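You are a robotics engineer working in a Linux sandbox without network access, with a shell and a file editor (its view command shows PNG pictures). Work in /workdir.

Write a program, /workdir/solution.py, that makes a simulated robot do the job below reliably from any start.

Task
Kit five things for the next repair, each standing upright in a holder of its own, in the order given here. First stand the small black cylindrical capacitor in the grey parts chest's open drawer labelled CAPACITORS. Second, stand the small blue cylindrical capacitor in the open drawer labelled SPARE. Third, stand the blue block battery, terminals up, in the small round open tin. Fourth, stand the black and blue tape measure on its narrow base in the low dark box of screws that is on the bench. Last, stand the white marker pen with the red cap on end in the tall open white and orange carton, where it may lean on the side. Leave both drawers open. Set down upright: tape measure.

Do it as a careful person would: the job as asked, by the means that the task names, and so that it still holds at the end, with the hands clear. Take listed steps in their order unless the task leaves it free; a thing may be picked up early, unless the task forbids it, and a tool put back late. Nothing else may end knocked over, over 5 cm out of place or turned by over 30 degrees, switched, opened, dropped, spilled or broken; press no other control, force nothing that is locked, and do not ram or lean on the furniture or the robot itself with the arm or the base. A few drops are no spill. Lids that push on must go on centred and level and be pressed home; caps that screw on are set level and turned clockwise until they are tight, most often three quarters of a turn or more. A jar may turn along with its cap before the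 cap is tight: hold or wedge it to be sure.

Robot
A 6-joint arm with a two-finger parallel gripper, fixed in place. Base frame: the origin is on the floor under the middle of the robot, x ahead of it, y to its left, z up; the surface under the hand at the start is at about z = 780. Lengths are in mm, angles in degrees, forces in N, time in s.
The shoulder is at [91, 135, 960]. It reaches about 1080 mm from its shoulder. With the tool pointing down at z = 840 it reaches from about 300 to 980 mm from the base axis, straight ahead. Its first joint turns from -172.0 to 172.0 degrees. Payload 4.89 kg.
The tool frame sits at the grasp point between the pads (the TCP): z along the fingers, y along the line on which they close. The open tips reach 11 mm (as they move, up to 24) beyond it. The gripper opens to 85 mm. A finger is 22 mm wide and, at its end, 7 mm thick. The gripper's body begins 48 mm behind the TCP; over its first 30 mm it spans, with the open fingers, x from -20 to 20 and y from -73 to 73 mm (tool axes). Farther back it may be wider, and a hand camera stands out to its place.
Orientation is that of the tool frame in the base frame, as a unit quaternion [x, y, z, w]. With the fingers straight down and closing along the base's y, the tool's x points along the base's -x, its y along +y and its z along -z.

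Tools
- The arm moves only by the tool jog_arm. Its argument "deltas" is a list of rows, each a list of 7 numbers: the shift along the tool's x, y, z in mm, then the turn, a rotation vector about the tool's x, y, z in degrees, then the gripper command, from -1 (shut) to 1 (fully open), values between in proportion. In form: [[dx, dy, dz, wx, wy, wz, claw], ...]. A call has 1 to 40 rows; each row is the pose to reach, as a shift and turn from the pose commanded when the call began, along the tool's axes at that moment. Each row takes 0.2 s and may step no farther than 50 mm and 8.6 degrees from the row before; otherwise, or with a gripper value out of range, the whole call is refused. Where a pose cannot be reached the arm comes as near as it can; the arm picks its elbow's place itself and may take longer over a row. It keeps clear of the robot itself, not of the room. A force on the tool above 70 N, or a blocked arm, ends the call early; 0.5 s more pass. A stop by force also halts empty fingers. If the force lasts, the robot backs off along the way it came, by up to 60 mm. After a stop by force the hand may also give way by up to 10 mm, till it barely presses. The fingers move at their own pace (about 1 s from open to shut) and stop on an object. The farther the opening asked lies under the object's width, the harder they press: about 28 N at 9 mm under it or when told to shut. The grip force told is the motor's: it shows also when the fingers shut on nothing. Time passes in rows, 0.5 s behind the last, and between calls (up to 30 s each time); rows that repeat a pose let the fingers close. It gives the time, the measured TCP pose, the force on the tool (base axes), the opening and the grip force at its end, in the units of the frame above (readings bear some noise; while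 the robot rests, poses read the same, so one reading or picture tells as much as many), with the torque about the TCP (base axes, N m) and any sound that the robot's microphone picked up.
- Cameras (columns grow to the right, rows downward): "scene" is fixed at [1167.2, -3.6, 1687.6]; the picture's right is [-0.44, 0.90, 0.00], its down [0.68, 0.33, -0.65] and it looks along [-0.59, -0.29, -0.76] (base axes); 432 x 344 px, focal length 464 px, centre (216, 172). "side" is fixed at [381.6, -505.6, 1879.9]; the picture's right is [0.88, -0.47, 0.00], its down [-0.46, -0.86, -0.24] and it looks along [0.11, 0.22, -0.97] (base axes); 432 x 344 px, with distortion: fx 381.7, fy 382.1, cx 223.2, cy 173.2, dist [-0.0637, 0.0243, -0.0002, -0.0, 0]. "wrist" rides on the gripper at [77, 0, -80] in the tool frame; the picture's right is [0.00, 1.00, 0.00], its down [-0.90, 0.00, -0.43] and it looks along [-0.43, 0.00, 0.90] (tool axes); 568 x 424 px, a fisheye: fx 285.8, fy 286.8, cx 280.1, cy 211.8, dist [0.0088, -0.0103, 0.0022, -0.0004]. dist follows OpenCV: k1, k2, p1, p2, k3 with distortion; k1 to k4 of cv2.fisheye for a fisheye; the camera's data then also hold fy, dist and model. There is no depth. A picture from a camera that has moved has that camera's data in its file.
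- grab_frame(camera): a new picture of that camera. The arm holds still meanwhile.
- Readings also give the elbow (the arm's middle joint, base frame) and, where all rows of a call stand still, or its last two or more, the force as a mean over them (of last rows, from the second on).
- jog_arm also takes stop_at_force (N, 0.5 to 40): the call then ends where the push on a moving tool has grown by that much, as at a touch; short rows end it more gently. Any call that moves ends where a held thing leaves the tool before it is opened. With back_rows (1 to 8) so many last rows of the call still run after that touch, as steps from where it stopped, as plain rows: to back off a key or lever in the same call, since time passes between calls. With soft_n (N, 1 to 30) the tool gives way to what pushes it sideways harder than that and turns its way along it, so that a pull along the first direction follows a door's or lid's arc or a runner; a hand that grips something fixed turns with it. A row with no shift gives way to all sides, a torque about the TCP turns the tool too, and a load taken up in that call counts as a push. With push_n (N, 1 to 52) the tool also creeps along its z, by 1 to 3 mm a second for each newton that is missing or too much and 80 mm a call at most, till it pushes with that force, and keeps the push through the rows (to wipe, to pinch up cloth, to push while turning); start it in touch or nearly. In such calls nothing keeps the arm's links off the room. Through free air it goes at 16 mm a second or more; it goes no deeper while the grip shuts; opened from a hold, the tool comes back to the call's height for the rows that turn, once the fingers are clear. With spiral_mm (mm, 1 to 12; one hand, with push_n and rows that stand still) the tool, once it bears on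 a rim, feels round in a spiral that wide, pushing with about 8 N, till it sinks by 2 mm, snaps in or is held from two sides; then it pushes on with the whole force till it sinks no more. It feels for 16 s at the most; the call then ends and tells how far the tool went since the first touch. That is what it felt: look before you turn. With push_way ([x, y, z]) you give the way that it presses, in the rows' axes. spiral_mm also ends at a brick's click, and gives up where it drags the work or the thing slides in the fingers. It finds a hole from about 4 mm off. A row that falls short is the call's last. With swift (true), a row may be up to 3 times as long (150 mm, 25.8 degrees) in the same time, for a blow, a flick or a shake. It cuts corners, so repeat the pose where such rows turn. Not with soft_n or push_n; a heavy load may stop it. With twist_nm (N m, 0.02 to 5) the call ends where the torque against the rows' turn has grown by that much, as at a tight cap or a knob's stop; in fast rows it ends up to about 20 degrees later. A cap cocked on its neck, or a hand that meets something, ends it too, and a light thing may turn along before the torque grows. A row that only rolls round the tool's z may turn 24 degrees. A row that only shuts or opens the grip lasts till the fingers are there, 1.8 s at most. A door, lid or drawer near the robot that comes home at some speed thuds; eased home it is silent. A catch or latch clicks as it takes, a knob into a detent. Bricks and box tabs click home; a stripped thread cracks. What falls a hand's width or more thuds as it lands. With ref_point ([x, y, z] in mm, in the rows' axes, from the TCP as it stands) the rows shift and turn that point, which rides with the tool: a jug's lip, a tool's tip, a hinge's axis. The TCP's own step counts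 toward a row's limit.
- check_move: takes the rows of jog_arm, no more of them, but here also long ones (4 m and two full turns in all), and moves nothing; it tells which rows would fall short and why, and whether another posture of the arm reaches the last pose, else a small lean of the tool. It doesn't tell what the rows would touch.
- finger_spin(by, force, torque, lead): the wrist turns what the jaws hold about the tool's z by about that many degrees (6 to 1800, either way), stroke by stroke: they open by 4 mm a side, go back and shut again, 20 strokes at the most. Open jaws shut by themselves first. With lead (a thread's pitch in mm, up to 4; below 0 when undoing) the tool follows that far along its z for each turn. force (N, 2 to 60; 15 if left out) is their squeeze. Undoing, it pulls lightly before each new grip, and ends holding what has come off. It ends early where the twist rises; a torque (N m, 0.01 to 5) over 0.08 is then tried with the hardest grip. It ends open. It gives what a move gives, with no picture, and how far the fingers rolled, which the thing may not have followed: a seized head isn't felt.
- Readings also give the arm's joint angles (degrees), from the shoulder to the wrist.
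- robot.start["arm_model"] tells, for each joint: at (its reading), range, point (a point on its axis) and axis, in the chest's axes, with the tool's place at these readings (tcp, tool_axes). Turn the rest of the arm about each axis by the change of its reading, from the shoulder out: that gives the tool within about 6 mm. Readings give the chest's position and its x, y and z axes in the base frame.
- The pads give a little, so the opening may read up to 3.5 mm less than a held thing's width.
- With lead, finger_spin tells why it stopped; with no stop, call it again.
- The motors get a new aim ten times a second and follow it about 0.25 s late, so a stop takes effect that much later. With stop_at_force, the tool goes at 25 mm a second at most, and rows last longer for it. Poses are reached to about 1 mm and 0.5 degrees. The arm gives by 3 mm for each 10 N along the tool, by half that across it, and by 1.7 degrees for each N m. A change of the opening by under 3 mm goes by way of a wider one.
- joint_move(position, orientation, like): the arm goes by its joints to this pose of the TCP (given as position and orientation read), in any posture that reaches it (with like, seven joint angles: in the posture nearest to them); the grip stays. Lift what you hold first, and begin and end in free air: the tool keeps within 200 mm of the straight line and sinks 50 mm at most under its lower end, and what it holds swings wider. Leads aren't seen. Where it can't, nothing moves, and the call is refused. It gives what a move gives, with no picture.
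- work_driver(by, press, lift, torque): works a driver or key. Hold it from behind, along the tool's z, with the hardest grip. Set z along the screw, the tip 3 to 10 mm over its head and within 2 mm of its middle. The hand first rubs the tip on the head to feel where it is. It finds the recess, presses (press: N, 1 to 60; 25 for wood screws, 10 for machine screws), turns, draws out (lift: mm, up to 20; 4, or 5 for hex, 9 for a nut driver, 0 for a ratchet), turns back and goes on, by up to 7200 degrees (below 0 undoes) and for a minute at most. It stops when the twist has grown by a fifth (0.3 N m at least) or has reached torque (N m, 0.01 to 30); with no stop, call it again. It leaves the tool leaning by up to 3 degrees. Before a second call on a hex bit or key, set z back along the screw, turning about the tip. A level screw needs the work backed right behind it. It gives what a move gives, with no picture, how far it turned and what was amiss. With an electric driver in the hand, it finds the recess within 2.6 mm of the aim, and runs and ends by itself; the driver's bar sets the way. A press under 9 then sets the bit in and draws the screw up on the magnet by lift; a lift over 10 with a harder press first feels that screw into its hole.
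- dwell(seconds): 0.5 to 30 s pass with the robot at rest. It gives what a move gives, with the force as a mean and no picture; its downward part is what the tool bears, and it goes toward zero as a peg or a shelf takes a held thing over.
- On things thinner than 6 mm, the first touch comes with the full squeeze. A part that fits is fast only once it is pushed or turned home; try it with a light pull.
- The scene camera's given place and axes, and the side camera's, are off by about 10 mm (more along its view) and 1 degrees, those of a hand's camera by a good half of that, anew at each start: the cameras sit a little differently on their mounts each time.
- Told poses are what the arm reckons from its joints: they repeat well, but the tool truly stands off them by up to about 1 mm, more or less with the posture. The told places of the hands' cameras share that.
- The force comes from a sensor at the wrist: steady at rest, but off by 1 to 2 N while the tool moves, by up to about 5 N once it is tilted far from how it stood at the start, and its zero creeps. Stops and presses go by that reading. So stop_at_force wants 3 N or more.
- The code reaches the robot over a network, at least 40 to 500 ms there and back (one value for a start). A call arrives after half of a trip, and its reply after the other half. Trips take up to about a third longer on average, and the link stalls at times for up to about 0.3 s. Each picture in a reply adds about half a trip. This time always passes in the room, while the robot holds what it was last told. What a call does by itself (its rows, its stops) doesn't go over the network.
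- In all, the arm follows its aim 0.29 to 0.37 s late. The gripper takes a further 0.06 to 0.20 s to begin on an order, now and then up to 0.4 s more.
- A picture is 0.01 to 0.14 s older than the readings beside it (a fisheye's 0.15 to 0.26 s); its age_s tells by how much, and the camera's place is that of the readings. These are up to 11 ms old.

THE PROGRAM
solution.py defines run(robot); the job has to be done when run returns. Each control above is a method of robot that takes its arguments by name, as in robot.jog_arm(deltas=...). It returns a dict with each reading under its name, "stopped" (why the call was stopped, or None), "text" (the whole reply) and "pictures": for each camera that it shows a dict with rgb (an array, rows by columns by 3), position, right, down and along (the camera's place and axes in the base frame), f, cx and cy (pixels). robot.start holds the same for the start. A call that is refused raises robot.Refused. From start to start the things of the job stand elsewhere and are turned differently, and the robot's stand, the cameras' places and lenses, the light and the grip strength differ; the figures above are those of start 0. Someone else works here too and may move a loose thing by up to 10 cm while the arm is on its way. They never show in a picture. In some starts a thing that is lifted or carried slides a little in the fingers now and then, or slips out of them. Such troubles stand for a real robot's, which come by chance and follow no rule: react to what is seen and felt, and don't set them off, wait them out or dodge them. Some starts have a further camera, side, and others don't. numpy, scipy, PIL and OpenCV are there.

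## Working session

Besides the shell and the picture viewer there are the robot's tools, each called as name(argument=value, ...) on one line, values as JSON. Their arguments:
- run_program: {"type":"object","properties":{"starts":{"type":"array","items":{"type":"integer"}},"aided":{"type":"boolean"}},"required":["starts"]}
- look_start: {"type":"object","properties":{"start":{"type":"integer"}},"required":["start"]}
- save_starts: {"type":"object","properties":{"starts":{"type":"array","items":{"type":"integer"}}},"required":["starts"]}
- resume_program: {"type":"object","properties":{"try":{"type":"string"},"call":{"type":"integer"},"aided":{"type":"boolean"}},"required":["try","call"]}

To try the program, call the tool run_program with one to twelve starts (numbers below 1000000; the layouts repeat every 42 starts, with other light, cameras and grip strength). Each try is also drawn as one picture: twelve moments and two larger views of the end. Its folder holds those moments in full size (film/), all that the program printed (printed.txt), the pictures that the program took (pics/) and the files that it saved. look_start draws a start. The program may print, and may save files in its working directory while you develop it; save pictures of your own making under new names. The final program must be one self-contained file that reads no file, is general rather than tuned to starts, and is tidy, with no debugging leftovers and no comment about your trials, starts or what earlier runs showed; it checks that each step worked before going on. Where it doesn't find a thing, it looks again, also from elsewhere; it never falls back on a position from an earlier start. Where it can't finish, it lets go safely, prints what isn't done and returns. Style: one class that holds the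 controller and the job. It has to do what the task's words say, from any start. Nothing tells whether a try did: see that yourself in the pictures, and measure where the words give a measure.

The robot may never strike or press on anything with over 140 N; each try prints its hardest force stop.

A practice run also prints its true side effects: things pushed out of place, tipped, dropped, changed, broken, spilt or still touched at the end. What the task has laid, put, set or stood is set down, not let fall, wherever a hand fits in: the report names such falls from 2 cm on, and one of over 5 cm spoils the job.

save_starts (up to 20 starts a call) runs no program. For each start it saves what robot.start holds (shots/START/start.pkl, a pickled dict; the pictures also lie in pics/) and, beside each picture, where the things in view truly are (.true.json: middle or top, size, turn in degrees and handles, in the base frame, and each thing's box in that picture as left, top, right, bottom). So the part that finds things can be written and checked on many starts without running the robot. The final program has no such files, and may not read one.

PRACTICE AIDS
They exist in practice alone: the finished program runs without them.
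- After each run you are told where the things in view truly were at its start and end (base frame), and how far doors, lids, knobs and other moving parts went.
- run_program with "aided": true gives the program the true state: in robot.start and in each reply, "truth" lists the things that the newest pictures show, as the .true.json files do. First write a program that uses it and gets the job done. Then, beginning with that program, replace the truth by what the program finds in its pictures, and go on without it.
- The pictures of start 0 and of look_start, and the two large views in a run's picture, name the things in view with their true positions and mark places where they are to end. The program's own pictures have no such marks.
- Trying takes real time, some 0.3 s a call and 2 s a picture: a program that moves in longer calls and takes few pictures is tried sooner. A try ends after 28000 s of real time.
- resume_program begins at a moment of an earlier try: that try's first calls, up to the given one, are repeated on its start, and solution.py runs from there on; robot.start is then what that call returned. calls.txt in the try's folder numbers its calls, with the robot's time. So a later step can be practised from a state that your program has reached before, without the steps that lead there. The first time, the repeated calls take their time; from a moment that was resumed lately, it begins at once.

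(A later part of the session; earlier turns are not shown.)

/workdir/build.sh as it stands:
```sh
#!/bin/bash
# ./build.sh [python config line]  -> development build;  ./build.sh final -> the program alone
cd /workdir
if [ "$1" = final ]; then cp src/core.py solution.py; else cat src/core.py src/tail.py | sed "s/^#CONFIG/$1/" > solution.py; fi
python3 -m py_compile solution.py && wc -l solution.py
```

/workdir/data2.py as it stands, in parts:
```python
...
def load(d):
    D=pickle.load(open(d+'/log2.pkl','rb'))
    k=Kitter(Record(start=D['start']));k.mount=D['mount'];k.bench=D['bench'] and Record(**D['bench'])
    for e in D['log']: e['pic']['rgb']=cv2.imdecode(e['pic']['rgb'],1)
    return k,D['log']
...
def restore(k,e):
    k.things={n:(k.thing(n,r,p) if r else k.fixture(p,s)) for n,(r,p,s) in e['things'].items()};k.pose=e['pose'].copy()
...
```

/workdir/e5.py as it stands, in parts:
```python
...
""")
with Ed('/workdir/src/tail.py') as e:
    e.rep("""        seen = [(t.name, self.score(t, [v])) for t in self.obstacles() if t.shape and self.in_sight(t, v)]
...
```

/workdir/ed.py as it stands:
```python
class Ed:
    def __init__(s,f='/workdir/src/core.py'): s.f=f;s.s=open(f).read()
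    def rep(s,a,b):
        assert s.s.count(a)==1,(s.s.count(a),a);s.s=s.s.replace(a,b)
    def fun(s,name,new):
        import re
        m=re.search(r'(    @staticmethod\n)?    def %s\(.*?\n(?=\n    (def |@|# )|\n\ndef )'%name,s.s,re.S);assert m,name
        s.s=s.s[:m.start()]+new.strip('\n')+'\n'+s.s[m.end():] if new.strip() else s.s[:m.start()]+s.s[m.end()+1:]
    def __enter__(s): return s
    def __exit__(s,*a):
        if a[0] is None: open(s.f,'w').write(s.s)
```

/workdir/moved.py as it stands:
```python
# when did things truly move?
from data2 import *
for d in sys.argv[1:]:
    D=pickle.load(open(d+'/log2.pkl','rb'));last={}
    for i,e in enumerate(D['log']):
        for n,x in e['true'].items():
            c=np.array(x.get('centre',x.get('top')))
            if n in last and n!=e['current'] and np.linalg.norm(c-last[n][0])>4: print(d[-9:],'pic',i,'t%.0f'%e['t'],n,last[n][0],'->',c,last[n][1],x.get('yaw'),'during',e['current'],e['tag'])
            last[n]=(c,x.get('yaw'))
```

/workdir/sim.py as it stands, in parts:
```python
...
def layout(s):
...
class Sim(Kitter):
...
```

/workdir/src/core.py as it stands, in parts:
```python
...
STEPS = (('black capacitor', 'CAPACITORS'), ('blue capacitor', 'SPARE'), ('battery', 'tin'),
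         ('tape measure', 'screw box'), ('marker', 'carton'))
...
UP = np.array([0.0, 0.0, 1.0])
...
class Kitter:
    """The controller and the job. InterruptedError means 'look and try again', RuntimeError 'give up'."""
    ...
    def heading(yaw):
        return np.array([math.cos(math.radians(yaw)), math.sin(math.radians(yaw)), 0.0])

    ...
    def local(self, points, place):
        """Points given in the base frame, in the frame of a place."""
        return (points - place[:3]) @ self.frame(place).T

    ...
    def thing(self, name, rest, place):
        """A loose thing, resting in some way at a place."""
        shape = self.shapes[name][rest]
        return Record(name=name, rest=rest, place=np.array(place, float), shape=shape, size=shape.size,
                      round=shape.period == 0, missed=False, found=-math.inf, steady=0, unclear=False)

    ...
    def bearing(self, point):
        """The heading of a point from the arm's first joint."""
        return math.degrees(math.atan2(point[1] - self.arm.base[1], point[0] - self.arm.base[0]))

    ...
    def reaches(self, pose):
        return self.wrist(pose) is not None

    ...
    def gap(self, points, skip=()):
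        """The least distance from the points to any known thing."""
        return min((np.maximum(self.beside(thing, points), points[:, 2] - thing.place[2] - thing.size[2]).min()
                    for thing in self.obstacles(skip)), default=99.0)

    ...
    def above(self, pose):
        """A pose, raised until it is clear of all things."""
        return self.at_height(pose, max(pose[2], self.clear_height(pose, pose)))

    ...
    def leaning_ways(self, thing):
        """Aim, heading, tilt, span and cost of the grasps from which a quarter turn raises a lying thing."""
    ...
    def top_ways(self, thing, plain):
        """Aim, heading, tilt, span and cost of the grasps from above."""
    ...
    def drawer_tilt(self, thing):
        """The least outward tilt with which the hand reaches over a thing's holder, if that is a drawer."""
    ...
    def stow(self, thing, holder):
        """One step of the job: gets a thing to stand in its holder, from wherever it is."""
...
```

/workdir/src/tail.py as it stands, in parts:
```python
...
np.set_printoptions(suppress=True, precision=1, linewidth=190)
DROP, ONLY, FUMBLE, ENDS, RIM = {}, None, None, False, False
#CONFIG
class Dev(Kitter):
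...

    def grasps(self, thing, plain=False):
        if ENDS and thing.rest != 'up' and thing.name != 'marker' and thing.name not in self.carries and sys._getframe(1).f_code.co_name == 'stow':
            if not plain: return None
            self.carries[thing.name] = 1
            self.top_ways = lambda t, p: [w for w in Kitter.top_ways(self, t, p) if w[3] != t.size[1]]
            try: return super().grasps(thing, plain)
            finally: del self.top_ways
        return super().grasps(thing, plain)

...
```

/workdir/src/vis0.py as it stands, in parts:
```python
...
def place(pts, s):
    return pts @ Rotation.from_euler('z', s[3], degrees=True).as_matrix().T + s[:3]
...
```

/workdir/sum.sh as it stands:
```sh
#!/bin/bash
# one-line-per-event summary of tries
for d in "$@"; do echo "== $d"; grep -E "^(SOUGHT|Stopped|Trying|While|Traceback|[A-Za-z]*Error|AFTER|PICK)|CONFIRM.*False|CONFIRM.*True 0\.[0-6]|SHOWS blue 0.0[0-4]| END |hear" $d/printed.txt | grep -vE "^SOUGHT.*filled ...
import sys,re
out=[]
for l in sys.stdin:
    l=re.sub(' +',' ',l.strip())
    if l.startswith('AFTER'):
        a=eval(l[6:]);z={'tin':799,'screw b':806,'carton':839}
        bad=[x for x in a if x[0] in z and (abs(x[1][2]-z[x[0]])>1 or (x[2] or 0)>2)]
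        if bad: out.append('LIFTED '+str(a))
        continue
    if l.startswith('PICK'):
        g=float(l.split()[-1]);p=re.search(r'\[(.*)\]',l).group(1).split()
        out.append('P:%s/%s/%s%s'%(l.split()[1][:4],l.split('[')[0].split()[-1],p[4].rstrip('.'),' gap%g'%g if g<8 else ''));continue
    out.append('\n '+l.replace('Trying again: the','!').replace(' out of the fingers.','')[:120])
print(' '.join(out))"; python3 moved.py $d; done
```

```bash
cd /workdir && ./sum.sh runs/027_start* | cut -c1-200; grep -v '^$' runs/027_start157/printed.txt | grep -E "^TRUE|AFTER" | cut -c1-200 | head -4; echo; grep -v '^$' runs/027_start162/printed.txt | awk '/Done: tape/{c++} c>=1' | cut -c1-220 | head -70
```

```text
== runs/027_start156
P:blac/up/0 
 SOUGHT blue capacitor up [ 368.2 -158. 780. -46. ] 0.98 ERR [-0.8 -1. ] 0.0 tilt 0 [369.0, -157.0, 798.0] 
 ! blue capacitor seemed to have moved. 
 SOUGHT black capacitor up [ 389.3 -214. 780. -46. ] 0.99 ERR [-0.7 -1. ] 0.0 tilt 0 [390.0, -213.0, 798.0] P:blac/up/0 P:blue/up/0 P:batt/up/0 P:tape/up/0 
 SHOWS blue 0.039 P:mark/side/-38
== runs/027_start157
P:blac/up/0 P:blue/up/0 P:batt/up/0 
 ! battery slipped 
 SOUGHT battery up [ 447.7 -317.5 780. 96.6] 0.98 ERR [-0.3 -0.5] 2.6 tilt 0 [448.0, -317.0, 804.0] P:batt/up/0 P:tape/up/0 P:mark/side/-45
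== runs/027_start158
P:blac/up/15 P:blue/up/15 P:batt/up/0 gap4.7 P:tape/up/0 
 SHOWS blue 0.049 P:mark/side/0 P:mark/side/-45
== runs/027_start159
P:blac/up/15 P:blue/up/15 P:batt/up/0 P:tape/up/0 
 SHOWS blue 0.038 P:mark/side/0 
 CONFIRM marker False 0.00 by [0. 0. 0.] ERR [ 14.3 -106.7] -4.6 tilt 144 
 ! marker is not where it was. 
 SOUGHT marker side [794.8 -3.1 780. 8. ] 0.93 ERR [ 1.8 -1.1] 1.0 tilt 144 [793.0, -2.0, 789.0] P:mark/side/0 P:mark/side/-45
== runs/027_start160
P:blac/up/0 P:blue/up/0 P:batt/up/0 gap2.4 P:tape/up/0 P:mark/side/-45
== runs/027_start161
P:blac/up/5 P:blue/up/5 P:batt/up/0 
 CONFIRM battery True 0.68 by [1. 2. 0.] ERR [-0.9 1. ] 1.1 tilt 0 P:tape/up/0 gap5.2 P:mark/side/0 P:mark/side/-45
== runs/027_start162
P:blac/up/5 
 ! black capacitor slipped 
 END black capacitor side 1 -0.62 
 END black capacitor side -1 -0.33 
 SOUGHT black capacitor side [ 617.5 -114.3 780. 109.8] 0.81 ERR [ 5.5 -6.3] 85.8 tilt 90 [612.0, -108.0, 788.0] P:blac/side/-52 
 SOUGHT black capacitor up [702.2 -60.4 780. -46. ] 0.91 ERR [ 1.2 -2.4] 0.0 tilt 0 [701.0, -58.0, 798.0] P:blac/up/5 P:blue/up/5 P:batt/up/0 P:tape/up/0 
 ! tape measure slipped 
 SOUGHT tape measure up [ 685.1 -214. 780. 30.6] 0.84 ERR [ 1.1 -2. ] 4.6 tilt 1 [684.0, -212.0, 813.0] P:tape/up/0 P:mark/side/-45 
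 CONFIRM marker False 0.00 by [0. 0. 0.] ERR [-77.5 -16.4] -2.3 tilt 162 
 ! marker is not where it was. 
 SOUGHT marker side [952.7 198.5 780. 281.9] 0.97 ERR [-1.3 -1.5] 0.9 tilt 162 [954.0, 200.0, 789.0] 
 Traceback (most recent call last): 
 RuntimeError: the hand has no room at the marker 
 Stopped: the hand has no room at the marker. Not done: marker in carton.
== runs/027_start163
P:blac/up/5 P:blue/up/5 P:batt/up/0 P:tape/up/0 P:mark/side/0 P:mark/side/-45
== runs/027_start164
P:blac/up/5 P:blue/up/5 P:batt/up/0 
 ! battery slipped 
 END battery side 1 -0.65 
 END battery side -1 0.36 
 SOUGHT battery side [ 393.4 -329.5 780. -16.5] 0.97 ERR [-1.6 -0.5] -88.5 tilt 90 [395.0, -329.0, 789.0] P:batt/side/-52 
 ! battery slipped 
 END battery side 1 -0.63 
 END battery side -1 0.37 
 SOUGHT battery side [ 389.1 -334.5 780. -20.1] 0.96 ERR [-0.9 0.5] -88.1 tilt 90 [390.0, -335.0, 789.0] P:batt/side/-52 
 SOUGHT battery up [ 387.5 -264.9 780. 90.1] 0.98 ERR [ 0.5 -0.9] 0.1 tilt 0 [387.0, -264.0, 804.0] P:batt/up/0 P:tape/up/0 P:mark/side/-45 
 CONFIRM marker False 0.00 by [0. 0. 0.] ERR [-20.8 48.4] -2.3 tilt 18 
 ! marker is not where it was. 
 SOUGHT marker side [654.2 10.7 780. 222.9] 0.90 ERR [ 0.2 -1.3] -0.1 tilt 18 [654.0, 12.0, 789.0] P:mark/side/-45
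== runs/027_start165
P:blac/up/15 P:blue/up/15 P:batt/up/0 P:tape/up/0 P:mark/side/-45
== runs/027_start168
P:blac/up/5 P:blue/up/5 P:batt/up/0 P:tape/up/0 gap5.2 P:mark/side/-45
== runs/027_start169
P:blac/up/0 P:blue/up/0 P:batt/up/0 P:tape/up/0 P:mark/side/0 P:mark/side/-45
AFTER [('black c', [687.0, -532.0, 919.0], 0), ('CAPACIT', [693.0, -537.0, 900.0], None)]
TRUE {'name': 'capacitor', 'centre': [687.0, -532.0, 919.0], 'size': [16.0, 16.0, 36.0], 'yaw': 138.0, 'tilt': 0, 'foot_top_z': [901.0, 937.0]}
AFTER [('blue ca', [553.0, -667.0, 919.0], 0), ('SPARE', [558.0, -672.0, 900.0], None)]
TRUE {'name': 'capacitor', 'centre': [553.0, -667.0, 919.0], 'size': [16.0, 16.0, 36.0], 'yaw': 0.0, 'tilt': 0, 'foot_top_z': [901.0, 937.0]}

Done: tape measure in screw box.
PICK marker side [885.2 116.7 807.  -81.6 -45.    0. ] 38.0 gap 57.3
    t411.1 move move [884.4 117.1 950.1 -81.6 -45.    0.1] off [-0.7  0.4 -0.3] F [-2.4, 1.0, 0.1] w 38.4  
  PIC 52 pick
  WATCH marker 0.85
  SEE marker 1 side [875. 183. 280.] 0.90 | side [870. 225.  99.] 0.00 | side [843. 214. 124.] 0.00
  BEST marker side [875. 183. 280.] 0.90 old 0.98
  CONFIRM marker True 0.92 by [1.  1.4 0.3] ERR [0.5 0.6] -0.3 tilt 0
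    t413.0 move move [886.2 118.5 950.1 -81.4 -45.   -0. ] off [-0.3  0.3 -0.1] F [-2.9, 1.3, -0.2] w 38.4  
    t417.6 pick creep [886.1 118.5 856.9 -81.5 -45.    0.1] off [-0.1  0.1 -0.1] F [-2.7, 1.6, 0.7] w 38.4  
    t418.9 move move [886.1 118.6 857.  -81.5 -45.    0. ] off [-0.1  0.   0. ] F [-2.6, 1.3, 0.9] w 38.4  
  PIC 53 pick
  WATCH marker 0.00!
  SEE marker 1 side [952. 200. 282.] 0.77 | side [950. 208. 281.] 0.62 | side [1030.  181.    5.] 0.00
  BEST marker side [952. 200. 282.] 0.77 old 0.00
  CONFIRM marker False 0.00 by [0. 0. 0.] ERR [-77.5 -16.4] -2.3 tilt 162
Trying again: the marker is not where it was.
    t421.5 stow creep [886.1 118.6 887.  -81.5 -45.    0. ] off [0.  0.  0.1] F [-2.9, 1.4, 0.2] w 38.4  
    t425.4 look_round peer [882.4 233.1 953.3 -97.2   5.5   0.1] off [-0.4 -0.1 -0. ] F [0.6, -0.5, 0.1] w 85.1  
  PIC 54 look_round
  WATCH marker 0.00!
    t429.7 look_round peer [826.7 185.6 953.5  -2.4   5.6  -0. ] off [ 0.2 -0.1  0.1] F [0.5, -0.5, 0.7] w 85.1  
  PIC 55 look_round
  WATCH marker 0.00!
    t434.0 look_round peer [878.7 133.8 953.3  92.8   5.5   0.2] off [-0.1  0.1 -0.1] F [0.3, -0.4, 0.3] w 85.1  
  PIC 56 look_round
  WATCH marker 0.00!
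  SEE marker 3 side [953. 199. 282.] 0.97 | side [971. 112. 102.] 0.75 | side [966. 112.  96.] 0.66
  BEST marker side [953. 199. 282.] 0.97 old 0.00
SOUGHT marker side [952.7 198.5 780.  281.9] 0.97 ERR [-1.3 -1.5] 0.9 tilt 162 [954.0, 200.0, 789.0]
Traceback (most recent call last):
  File "solution.py", line 1350, in stow
    try: super().stow(thing, holder)
         ~~~~~~~~~~~~^^^^^^^^^^^^^^^
  File "solution.py", line 1137, in stow
    raise RuntimeError(f'the hand has no room at the {thing.name}')
RuntimeError: the hand has no room at the marker
Stopped: the hand has no room at the marker. Not done: marker in carton.
    t439.3 move move [ 485.1 -198.2 1186.    -0.2    0.2   -0. ] off [0.1 0.5 0.8] F [0.9, 0.2, 0.3] w 85.1  
cpu 32.665525407
.
```

```bash
cd /workdir && cat sim.py && cat data2.py | head -60
```

```text
# the planning alone, on true layouts with random shifts and falls
from data2 import *
import json,time,collections
K0,L0=load('runs/018_start28')
NAMES={'block battery':'battery','small tin':'tin','tape measure':'tape measure','box of wood screws':'screw box','marker pen':'marker','light bulb box':'carton'}
def layout(s):
    d=json.load(open(f'shots/{s}/pics/000_scene.true.json'))['things'];out={}
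    caps=[x for x in d if x['name']=='capacitor']
    if len(caps)<2: return None
    out['black capacitor'],out['blue capacitor']=caps
    for x in d:
        if x['name'] in NAMES and x['centre'][2]<900: out[NAMES[x['name']]]=x
        if 'drawer' in x['name'] and 'top' in x: out[x['name'].split()[0].upper()]=x
    return out if len(out)==10 else None
class Sim(Kitter):
    def __init__(s,start,lay):
        super().__init__(Record(start=start));s.events=[];s.far=0
        pts=np.array([x['centre'][:2] for x in lay.values() if 'centre' in x]);c=np.mean([lay[n]['top'][:2] for n in ('SPARE','CAPACITORS')],0)
        ref=np.array([661.5,-639.5]);b=K0.bench
        s.bench=Record(**vars(b));s.bench.place=b.place+np.r_[c-ref,0,0]
        room=np.zeros(b.room.shape,np.uint8);room[3:-3,3:-28]=1
        s.bench.room=4*cv2.distanceTransform(np.pad(room,1),cv2.DIST_L2,5)[1:-1,1:-1]
        for n,(r,p,z) in L0[-1]['things'].items():
            if not r: s.things[n]=s.fixture(p+np.r_[c-ref,0,0],z)
        if np.linalg.norm(s.things['SPARE'].place[:2]-lay['SPARE']['top'][:2])>20: print('swapped drawers')
        for n,x in lay.items():
            if 'centre' in x: s.things[n]=s.thing(n,'side' if n=='marker' else 'up',[*x['centre'][:2],780,x['yaw']])
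        s.reading=dict(s.reading)
    def send(s,poses,**k):
        s.pose=np.array(poses[-1],float)
        if not s.reaches(s.pose): s.far+=1;s.events.append('FAR:'+sys._getframe(2).f_code.co_name+'/'+sys._getframe(3).f_code.co_name)
        return True
    def look(s): return None
    def seek(s,t): t.missed=False;return True
    def confirm(s,t,v): return True
    def fit(s,*a): pass
    def stands_in_drawer(s,t): return True
    def stands_in_holder(s,t,h): s.things[h.name]=s.thing(h.name,'filled',h.place);return True
    def pick(s,t,g):
        s.events.append('%s/%s/%d'%(t.name[:4],t.rest,g.tilt));s.reading['opening']=g.width;super().pick(t,g)
    def creep(s,z,step=5,force=6):
        if step<2: s.pose=s.at_height(s.pose,z+8);return True
        s.pose=s.at_height(s.pose,z);return False
def gap(k,t):
    def rim(t): return k.world(k.rod(t.size[0]/2,0) if t.round else np.vstack([np.linspace(a,b,12) for a in k.block(*t.size[:2],0) for b in k.block(*t.size[:2],0)]),t.place)
    return min(min(k.beside(o,rim(t)).min(),k.beside(t,rim(o)).min()) for o in k.things.values() if o.shape and o is not t)
def trial(s,mode,seed):
    lay=layout(s)
    if not lay: return None
    k=Sim(pickle.load(open(f'shots/{s}/start.pkl','rb')),lay);rng=np.random.default_rng(seed*100+s);note=''
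    loose=[n for st in STEPS for n in st if n not in ('SPARE','CAPACITORS')]
    while mode:
        n=rng.choice(loose if mode=='move' else [a for a,b in STEPS]);old=k.things[n]
        rest=old.rest if mode=='move' else rng.choice([r for r,sh in k.shapes[n].items() if sh.levels])
        t=k.things[n]=k.thing(n,rest,old.place+np.r_[(rng.uniform(30,100) if mode=='move' else rng.uniform(0,300))*k.heading(rng.uniform(0,360)),0 if mode=='move' else rng.uniform(0,360)])
        d,a,_=k.local(t.place[:3],k.bench.place)
        if gap(k,t)>(10 if mode=='move' else 3) and abs(d)<165 and -k.bench.length/2+30<a<k.bench.length/2-150: note='%s %s gap %.0f r %.0f'%(n,rest,gap(k,t),np.linalg.norm(t.place[:2]));break
        k.things[n]=old
    if not mode: note='min gap %.0f'%min(gap(k,k.things[n]) for n in loose)
    try:
        for a,b in STEPS: k.stow(k.things[a],k.things[b]);del k.things[a]
        res='ok'
    except RuntimeError as e: res='FAIL '+str(e)
    return k,res,note
if __name__=='__main__':
    mode=sys.argv[1].strip('-');C=collections.Counter()
    for seed in range(*map(int,sys.argv[2].split('-'))):
        for s in range(40):
            r=trial(s,mode,seed)
            if not r: continue
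            k,res,note=r;C[res]+=1
            if res!='ok' or k.far or not mode: print(seed,s,res,'|',note,'|',' '.join(k.events)[:150],flush=True)
    print(C)
import sys; sys.path.insert(0,'/workdir/src')
from core import *
import pickle,glob
np.set_printoptions(suppress=True, precision=2, linewidth=190)
def load(d):
    D=pickle.load(open(d+'/log2.pkl','rb'))
    k=Kitter(Record(start=D['start']));k.mount=D['mount'];k.bench=D['bench'] and Record(**D['bench'])
    for e in D['log']: e['pic']['rgb']=cv2.imdecode(e['pic']['rgb'],1)
    return k,D['log']
def view(k,e):
    k.load=Record(cloud=e['cloud'],thing=None) if e['cloud'] is not None else None
    v=k.view(e['pic'],e['pose'],e['opening']);k.load=None
    return v
def restore(k,e):
    k.things={n:(k.thing(n,r,p) if r else k.fixture(p,s)) for n,(r,p,s) in e['things'].items()};k.pose=e['pose'].copy()
if __name__=='__main__':
    d,cols,scale=sys.argv[1],int(sys.argv[2]),float(sys.argv[3]);k,L=load(d);ims=[]
    for a in sys.argv[4:]:
        r=[int(x) for x in a.split('-')]
        for i in range(r[0],min(r[-1]+1,len(L))):
            im=cv2.resize(L[i]['pic']['rgb'][...,::-1],None,fx=scale,fy=scale,interpolation=cv2.INTER_AREA if scale<1 else cv2.INTER_CUBIC)
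            cv2.putText(im,f"{i} {L[i]['tag'][-24:]}",(4,14),0,.45,(0,255,255),1);ims.append(im)
    while len(ims)%cols: ims.append(ims[0]*0)
    cv2.imwrite('/workdir/v/a.png',np.vstack([np.hstack(ims[i:i+cols]) for i in range(0,len(ims),cols)]))
```

View /workdir/runs/027_start162/film.png

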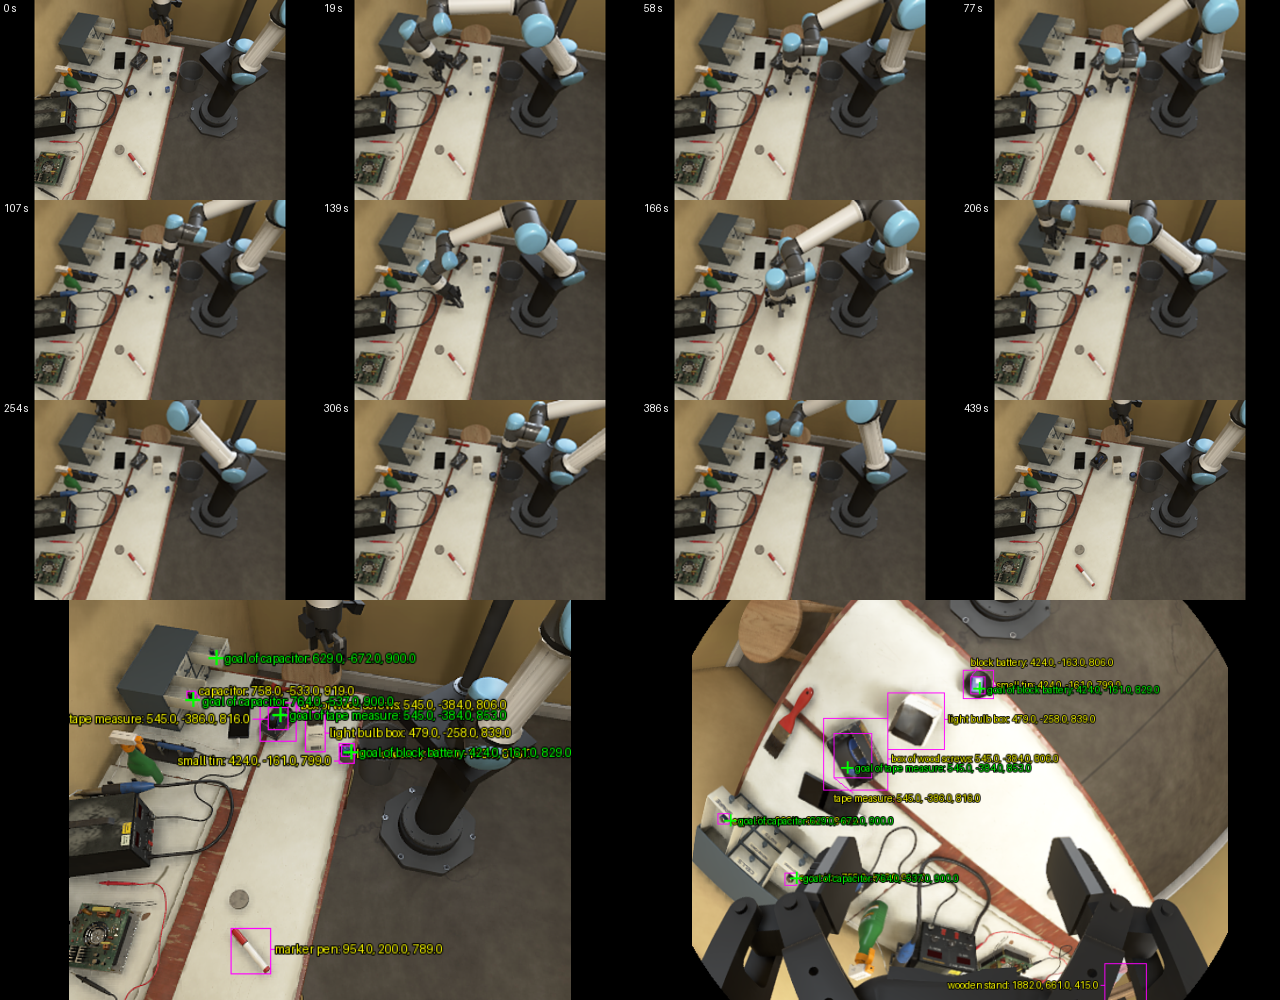

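```bash
cd /workdir && cat > t31.py <<'E'
from data2 import *
import json
k,L=load('runs/027_start162'); restore(k,L[-1])
print(k.arm)
for z in (807,880,950):
    print(z,[(roll,max([r for r in range(700,1200,2) if k.reaches(np.r_[r*k.heading(12)+z*UP,-85,0,roll])],default=0)) for roll in (-24,-18,-12,0,12,18,24)])
import glob
R=[]
for s in range(40):
    try: d=json.load(open(f'shots/{s}/pics/000_scene.true.json'))['things']
    except Exception: continue
    for x in d:
        if x['name'] in ('marker pen','light bulb box','tape measure','box of wood screws','block battery') and x['centre'][2]<900: R.append((round(np.linalg.norm(x['centre'][:2])),x['name'],s,x['centre'][:2],x['yaw']))
for r in sorted(R)[::-1][:22]: print(r)
E
python3 t31.py
```

```text
namespace(base=array([ 60. ,   0. , 960.2]), tool=np.float64(242.0958), offset=np.float64(134.05238888566427), limits=array([[-160.,  162.],
       [ -85.,  104.],
       [  12.,  156.],
       [ -56.,  265.],
       [-160.,  162.],
       [-165.,  167.]]), lengths=array([424.99, 391.99,  99.98]))
807 [(-24, 1068), (-18, 1048), (-12, 1026), (0, 976), (12, 922), (18, 894), (24, 866)]
880 [(-24, 1062), (-18, 1040), (-12, 1016), (0, 964), (12, 908), (18, 880), (24, 854)]
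950 [(-24, 1050), (-18, 1028), (-12, 1002), (0, 946), (12, 890), (18, 862), (24, 834)]
(895, 'marker pen', 36, [876.0, 183.0], -81.0)
(868, 'light bulb box', 13, [863.0, -90.0], 104.0)
(867, 'light bulb box', 17, [866.0, -40.0], -54.0)
(853, 'marker pen', 35, [853.0, -29.0], 137.0)
(851, 'light bulb box', 22, [849.0, -56.0], -7.0)
(850, 'marker pen', 17, [838.0, 142.0], -11.0)
(846, 'light bulb box', 37, [844.0, -54.0], 80.0)
(836, 'marker pen', 13, [827.0, 122.0], 53.0)
(815, 'marker pen', 32, [811.0, -81.0], 154.0)
(815, 'marker pen', 26, [815.0, 17.0], -166.0)
(814, 'marker pen', 15, [814.0, 9.0], 138.0)
(814, 'light bulb box', 6, [810.0, -77.0], 160.0)
(813, 'light bulb box', 9, [812.0, -35.0], 138.0)
(812, 'marker pen', 33, [805.0, -109.0], 2.0)
(808, 'marker pen', 3, [777.0, 220.0], -6.0)
(804, 'marker pen', 31, [788.0, 162.0], 118.0)
(804, 'marker pen', 7, [774.0, 219.0], 82.0)
(800, 'marker pen', 34, [798.0, -50.0], 74.0)
(796, 'light bulb box', 5, [779.0, -165.0], -129.0)
(795, 'marker pen', 28, [792.0, -66.0], 44.0)
(791, 'marker pen', 14, [791.0, 21.0], 154.0)
(789, 'marker pen', 12, [783.0, 100.0], -35.0)
```

```bash
cd /workdir && python3 - <<'E'
from ed import Ed
with Ed() as e:
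    e.rep("""        for aim, yaw, tilt, span, cost in self.leaning_ways(thing) if leaning else self.top_ways(thing, plain):""",
          """        for aim, yaw, lean, span, cost in self.leaning_ways(thing) if leaning else self.top_ways(thing, plain):""")
    e.rep("turn=yaw - thing.place[3], tilt=tilt, width=span","turn=yaw - thing.place[3], lean=np.array(lean), width=span")
    e.rep('"""Aim, heading, tilt, span and cost of the grasps from which a quarter turn raises a lying thing."""',
          '"""Aim, heading, tilt and roll, span and cost of the grasps from which a quarter turn raises a lying thing."""')
    e.rep("math.sin(math.radians(-tilt))], yaw, tilt, width, cost","math.sin(math.radians(-tilt))], yaw, (tilt, 0), width, cost")
    e.rep('"""Aim, heading, tilt, span and cost of the grasps from above."""','"""Aim, heading, tilt and roll, span and cost of the grasps from above."""')
    e.rep("""        for tilt in (0, -15, 15, -30, 30) if plain else [self.drawer_tilt(thing)]:
""","""        leans = [(tilt, 0) for tilt in (0, -15, 15, -30, 30)] + [(0, roll) for roll in (-12, 12, -18, 18)]
        for tilt, roll in leans if plain else [(self.drawer_tilt(thing), 0)]:
""")
    e.rep("""                    yield [along, 0, depth + abs(tilt) / 5], yaw, tilt, span, abs(tilt) / 6 + 4 * bool(along)""",
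"""                    yield ([along, 0, depth + math.hypot(tilt, roll) / 5], yaw, (tilt, roll), span,
                           abs(tilt) / 6 + abs(roll) + 4 * bool(along))""")
    e.rep("thing.place[3] + grasp.turn, grasp.tilt, 0]","thing.place[3] + grasp.turn, grasp.lean]")
    e.rep("np.r_[spot[:3], yaw, load.grasp.tilt + 90 * raised, 0]","np.r_[spot[:3], yaw, load.grasp.lean + [90 * raised, 0]]")
E
grep -n "\.tilt" src/core.py src/tail.py sim.py; awk 'length>120' src/core.py
sed -i "s/t.rest,g.tilt))/t.rest,g.lean[0])+('r%d'%g.lean[1] if g.lean[1] else ''))/" sim.py
cat > sim2.py <<'E'
# the farthest things moved by the full stray, in all directions
from sim import *
C=collections.Counter()
for s in map(int,sys.argv[1].split(',')):
    lay=layout(s)
    if not lay: continue
    for n in ('marker','carton','screw box','tape measure'):
        if np.linalg.norm(lay[n]['centre'][:2])<(740 if n in('marker','carton') else 700): continue
        for way in range(-90,91,30):
            k=Sim(pickle.load(open(f'shots/{s}/start.pkl','rb')),lay);old=k.things[n]
            t=k.things[n]=k.thing(n,old.rest,old.place+np.r_[100*k.heading(k.bearing(old.place)+way),0])
            if gap(k,t)<8: continue
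            d,a,_=k.local(t.place[:3],k.bench.place)
            if d<-165: continue
            try:
                for a,b in STEPS:
                    if n in (a,b): k.stow(k.things[a],k.things[b])
                    elif k.things[b].shape: k.things[b]=k.thing(b,'filled',k.things[b].place)
                    del k.things[a]
                    if n in (a,b): break
                res='ok'
            except RuntimeError as e: res='FAIL '+str(e)
            C[res]+=1
            if res!='ok' or k.far or 'r' in ''.join(x.split('/')[-1] for x in k.events): print(s,n,way,res,'r %.0f d %.0f'%(np.linalg.norm(t.place[:2]),d),' '.join(k.events)[:150],flush=True)
print(C)
E
nproc; for g in 36,13,17,22,35,37,32,26,15,6 9,33,3,31,7,34,5,28,14,12 0,1,2,4,8,10,11,16,18,19 20,21,23,24,25,27,29,30,38,39; do timeout 560 python3 sim2.py $g > v/sim2_${g%%,*}.txt 2>&1 & done; wait; cat v/sim2_*.txt
```

```text
sim.py:40:        s.events.append('%s/%s/%d'%(t.name[:4],t.rest,g.tilt));s.reading['opening']=g.width;super().pick(t,g)
2
Counter({'ok': 50})
39 marker -60 ok r 735 d -2 mark/side/-38 FAR:travel/pick FAR:pick/pick
Counter({'ok': 47})
36 marker -60 ok r 544 d 23 mark/side/0 FAR:travel/pick FAR:pick/pick mark/side/-45
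36 marker -30 ok r 544 d 11 mark/side/0r-12 mark/side/-45
36 marker 0 ok r 544 d -24 mark/side/0r-12 mark/side/-45
36 marker 30 ok r 544 d -74 mark/side/0r-12 mark/side/-45
17 marker 0 ok r 867 d -18 mark/side/0 FAR:travel/pick FAR:pick/pick mark/side/-45
35 marker -30 FAIL there is no way to carry the marker r 941 d 155 mark/side/0
Counter({'ok': 122, 'FAIL there is no way to carry the marker': 1})
34 marker -30 FAIL there is no way to carry the marker r 887 d 182 mark/side/-45
Counter({'ok': 73, 'FAIL there is no way to carry the marker': 1})
```

```bash
cd /workdir && python3 - <<'E'
s=open('/workdir/src/tail.py').read()
if 'ROLL' not in s:
    s=s.replace("DROP, ONLY, FUMBLE, ENDS, RIM = {}, None, None, False, False","DROP, ONLY, FUMBLE, ENDS, RIM, ROLL = {}, None, None, False, False, 0")
    s=s.replace("""    def grasps(self, thing, plain=False):
""","""    def grasps(self, thing, plain=False):
        if ROLL and (thing.name, 'roll') not in self.carries and sys._getframe(1).f_code.co_name == 'stow':
            if not plain: return None
            self.carries[thing.name, 'roll'] = 1
            self.top_ways = lambda t, p: [w for w in Kitter.top_ways(self, t, p) if abs(w[2][1]) == ROLL]
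            try: return super().grasps(thing, plain) or Kitter.top_ways and None
            finally: del self.top_ways
""")
    s=s.replace("return super().grasps(thing, plain) or Kitter.top_ways and None","return super().grasps(thing, plain)")
    open('/workdir/src/tail.py','w').write(s)
E
./build.sh
```

```text
1374 solution.py
```

run_program(starts=[162], aided=true)

```text
start 162: the program ran to its end; ended at 325 s after 151 calls; force stops 0; side effects: none; picture: runs/028_start162/film.png
truly, at the start (base frame, mm): capacitor middle [607.0, -134.0, 798.0], turned 124.0 degrees; capacitors drawer top [764.0, -537.0, 900.0], turned -135.0 degrees; capacitor middle [368.0, -293.0, 798.0], turned -94.0 degrees; spare drawer top [629.0, -672.0, 900.0], turned -135.0 degrees; block battery middle [507.0, -98.0, 804.0], turned 169.0 degrees; small tin middle [424.0, -161.0, 799.0], turned -18.0 degrees; tape measure middle [702.0, -205.0, 813.0], turned 3.0 degrees; box of wood screws middle [544.0, -383.0, 806.0], turned -157.0 degrees; marker pen middle [876.0, 183.0, 789.0], turned -81.0 degrees; light bulb box middle [479.0, -258.0, 839.0], turned -118.0 degrees; wooden stand middle [1882.0, 661.0, 415.0], turned -76.0 degrees
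truly, at the end (base frame, mm): capacitor middle [759.0, -532.0, 919.0], turned 124.0 degrees; capacitors drawer top [764.0, -537.0, 900.0], turned -135.0 degrees; capacitor middle [624.0, -665.0, 919.0], turned -92.0 degrees; spare drawer top [629.0, -672.0, 900.0], turned -135.0 degrees; block battery middle [425.0, -162.0, 806.0], turned 164.0 degrees; small tin middle [424.0, -161.0, 799.0], turned -18.0 degrees; tape measure middle [543.0, -384.0, 816.0], turned 24.0 degrees; box of wood screws middle [544.0, -383.0, 806.0], turned -157.0 degrees; marker pen middle [476.0, -262.0, 850.0], turned -114.0 degrees; light bulb box middle [479.0, -258.0, 839.0], turned -117.0 degrees; wooden stand middle [1882.0, 661.0, 415.0], turned -76.0 degrees
truly, parts that move: air heat knob turns from 0 (shut) to 270 (open) degrees: 0 at the start, 0 to 0 on the way, 0 at the end; air flow knob turns from 0 (shut) to 270 (open) degrees: 135 at the start, 135 to 135 on the way, 135 at the end; iron heat knob turns from 0 (shut) to 270 (open) degrees: 0 at the start, 0 to 0 on the way, 0 at the end; alcohol spray bottle trigger turns from 0 (shut) to 20 (open) degrees: -0 at the start, -0 to -0 on the way, -0 at the end; right bench drawer slides from 0 (shut) to 300 (open) mm: 0 at the start, 0 to 0 on the way, 0 at the end; capacitors drawer slides from 0 (shut) to 105 (open) mm: 105 at the start, 104.9 to 105 on the way, 104.9 at the end; spare drawer slides from 0 (shut) to 105 (open) mm: 105 at the start, 105 to 105 on the way, 105 at the end; cells drawer slides from 0 (shut) to 105 (open) mm: 0 at the start, 0 to 0 on the way, 0 at the end

























































































































































































































































































































































































































































































































































































































































































































































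








































































































































































































































































































































































































































































































































































































































































































































































































































































































































































































































































































































































































































































































































































































































































































































































































































































































































































































































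.
```

```bash
cd /workdir && ./sum.sh runs/028_start* | cut -c1-200; grep -v '^$' runs/028_start162/printed.txt | awk '/Done: tape/{c++} c>=1' | grep -E "PICK|LOWER|AFTER|stopped|set_grip" | cut -c1-200; ./build.sh "ROLL, ONLY = 18, ['marker', 'battery', 'tape measure']"
```

```text
== runs/028_start162
P:blac/up/5 P:blue/up/5 P:batt/up/0 P:tape/up/0 P:mark/side/-45
PICK marker side [886.3 118.5 807.  -82.  -45.    0. ] 38.0 gap 60.5
    t271.5 pick set_grip [888.6 117.4 807.  -81.1 -44.9  -0.1] off [-0.  0. -0.] F [-2.5, 1.2, 0.7] w 20.5  
LOWER marker [ 487.3 -241.7  916.1 -117.3   45.     0. ]
    t302.6 lower creep [ 487.8 -241.7  916.6 -117.6   45.2   -0.2] off [0.5 0.1 8.5] F [2.1, 0.0, 0.0] w 20.5 stopped in row 15: the force on the tool changed b 
    t306.0 lower set_grip [ 487.4 -241.7  920.7 -117.5   44.9   -0.2] off [-0.1  0.   0. ] F [2.7, -0.1, -0.7] w 21.1  
AFTER [('marker', [476.0, -262.0, 850.0], 90), ('carton', [479.0, -258.0, 839.0], 0)]
1374 solution.py
```

run_program(starts=[157,169], aided=true)

```text
start 157: the program ran to its end; ended at 603 s after 268 calls; force stops 0; side effects: none; picture: runs/029_start157/film.png
truly, at the start (base frame, mm): capacitor middle [284.0, -247.0, 798.0], turned 135.0 degrees; capacitors drawer top [693.0, -537.0, 900.0], turned -135.0 degrees; capacitor middle [218.0, -303.0, 798.0], turned -4.0 degrees; spare drawer top [558.0, -672.0, 900.0], turned -135.0 degrees; block battery middle [545.0, -278.0, 804.0], turned 95.0 degrees; small tin middle [276.0, -387.0, 799.0], turned 101.0 degrees; tape measure middle [626.0, -184.0, 813.0], turned -49.0 degrees; box of wood screws middle [400.0, -185.0, 806.0], turned 29.0 degrees; marker pen middle [788.0, 162.0, 789.0], turned 118.0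 degrees; light bulb box middle [642.0, 25.0, 839.0], turned -170.0 degrees; wooden stand middle [1811.0, 661.0, 415.0], turned -76.0 degrees; paint brush middle [402.0, -536.0, 787.0], turned -47.0 degrees
truly, at the end (base frame, mm): capacitor middle [284.0, -247.0, 798.0], turned 135.0 degrees; capacitors drawer top [693.0, -537.0, 900.0], turned -135.0 degrees; capacitor middle [218.0, -303.0, 798.0], turned -4.0 degrees; spare drawer top [558.0, -672.0, 900.0], turned -135.0 degrees; block battery middle [277.0, -387.0, 806.0], turned 94.0 degrees; small tin middle [277.0, -387.0, 799.0], turned 101.0 degrees; tape measure middle [401.0, -187.0, 816.0], turned 28.0 degrees; box of wood screws middle [401.0, -186.0, 806.0], turned 29.0 degrees; marker pen middle [643.0, 26.0, 850.0], turned -136.0 degrees; light bulb box middle [642.0, 25.0, 839.0], turned -170.0 degrees; wooden stand middle [1811.0, 661.0, 415.0], turned -76.0 degrees; paint brush middle [402.0, -536.0, 787.0], turned -47.0 degrees
truly, parts that move: air heat knob turns from 0 (shut) to 270 (open) degrees: 0 at the start, 0 to 0 on the way, 0 at the end; air flow knob turns from 0 (shut) to 270 (open) degrees: 135 at the start, 135 to 135 on the way, 135 at the end; iron heat knob turns from 0 (shut) to 270 (open) degrees: 0 at the start, 0 to 0 on the way, 0 at the end; air switch turns from -12 (shut) to 12 (open) degrees: -12 at the start, -12 to -12 on the way, -12 at the end; alcohol spray bottle trigger turns from 0 (shut) to 20 (open) degrees: -0 at the start, -0 to -0 on the way, -0 at the end; right bench drawer slides from 0 (shut) to 300 (open) mm: 0 at the start, 0 to 0 on the way, 0 at the end; capacitors drawer slides from 0 (shut) to 105 (open) mm: 105 at the start, 105 to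 105 on the way, 105 at the end; spare drawer slides from 0 (shut) to 105 (open) mm: 105 at the start, 105 to 105 on the way, 105 at the end



















































































































































































































































































































































































































































































































































































































































































































































































































































































































































































































































































































































































































































































































































































































































































































































































































































































































































































































































































































































































































































































































































































































































































































































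














































































































































































































































.

start 169: the program ran to its end; ended at 741 s after 302 calls; force stops 0; side effects: none; picture: runs/029_start169/film.png
truly, at the start (base frame, mm): capacitor middle [420.0, -96.0, 798.0], turned -75.0 degrees; capacitors drawer top [658.0, -572.0, 900.0], turned -135.0 degrees; capacitor middle [388.0, -229.0, 798.0], turned -136.0 degrees; spare drawer top [523.0, -707.0, 900.0], turned -135.0 degrees; block battery middle [292.0, -235.0, 804.0], turned 161.0 degrees; small tin middle [380.0, -349.0, 799.0], turned 57.0 degrees; tape measure middle [720.0, 2.0, 813.0], turned 176.0 degrees; box of wood screws middle [532.0, -214.0, 806.0], turned -45.0 degrees; marker pen middle [731.0, 161.0, 789.0], turned 1.0 degrees; light bulb box middle [685.0, -142.0, 839.0], turned 44.0 degrees; wooden stand middle [1775.0, 626.0, 415.0], turned -76.0 degrees; air gun hose middle [792.0, -235.0, 811.0]; alcohol spray bottle trigger middle [848.0, -424.0, 960.0], turned to -0.0 degrees (shut 0.0, open 20.0); iron cord middle [736.0, -327.0, 788.0]
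truly, at the end (base frame, mm): capacitor middle [420.0, -96.0, 798.0], turned -75.0 degrees; capacitors drawer top [658.0, -572.0, 900.0], turned -135.0 degrees; capacitor middle [388.0, -229.0, 798.0], turned -136.0 degrees; spare drawer top [523.0, -707.0, 900.0], turned -135.0 degrees; block battery middle [380.0, -349.0, 806.0], turned 155.0 degrees; small tin middle [379.0, -349.0, 799.0], turned 57.0 degrees; tape measure middle [531.0, -215.0, 816.0], turned 135.0 degrees; box of wood screws middle [531.0, -215.0, 806.0], turned -45.0 degrees; marker pen middle [686.0, -145.0, 850.0], turned -139.0 degrees; light bulb box middle [685.0, -142.0, 839.0], turned 44.0 degrees; wooden stand middle [1775.0, 626.0, 415.0], turned -76.0 degrees; air gun hose middle [792.0, -235.0, 811.0]; alcohol spray bottle trigger middle [848.0, -424.0, 960.0], turned to -0.0 degrees (shut 0.0, open 20.0); iron cord middle [736.0, -327.0, 788.0]
truly, parts that move: alcohol spray bottle trigger turns from 0 (shut) to 20 (open) degrees: -0 at the start, -0 to -0 on the way, -0 at the end; air heat knob turns from 0 (shut) to 270 (open) degrees: 0 at the start, 0 to 0 on the way, 0 at the end; air flow knob turns from 0 (shut) to 270 (open) degrees: 135 at the start, 135 to 135 on the way, 135 at the end; iron heat knob turns from 0 (shut) to 270 (open) degrees: 0 at the start, 0 to 0 on the way, 0 at the end; right bench drawer slides from 0 (shut) to 300 (open) mm: 0 at the start, 0 to 0 on the way, 0 at the end; capacitors drawer slides from 0 (shut) to 105 (open) mm: 105 at the start, 105 to 105 on the way, 105 at the end; spare drawer slides from 0 (shut) to 105 (open) mm: 105 at the start, 105 to 105 on the way, 105 at the end; cells drawer slides from 0 (shut) to 105 (open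) mm: 0 at the start, 0 to 0 on the way, 0 at the end










































































































































































































































































































































































































































































































































































































































































































































































































































































































































































































































































































































































































































































































































































































































































































































































































































































































































































































































































































































































































































































































































































































































































































































































































































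























































































































































.
```

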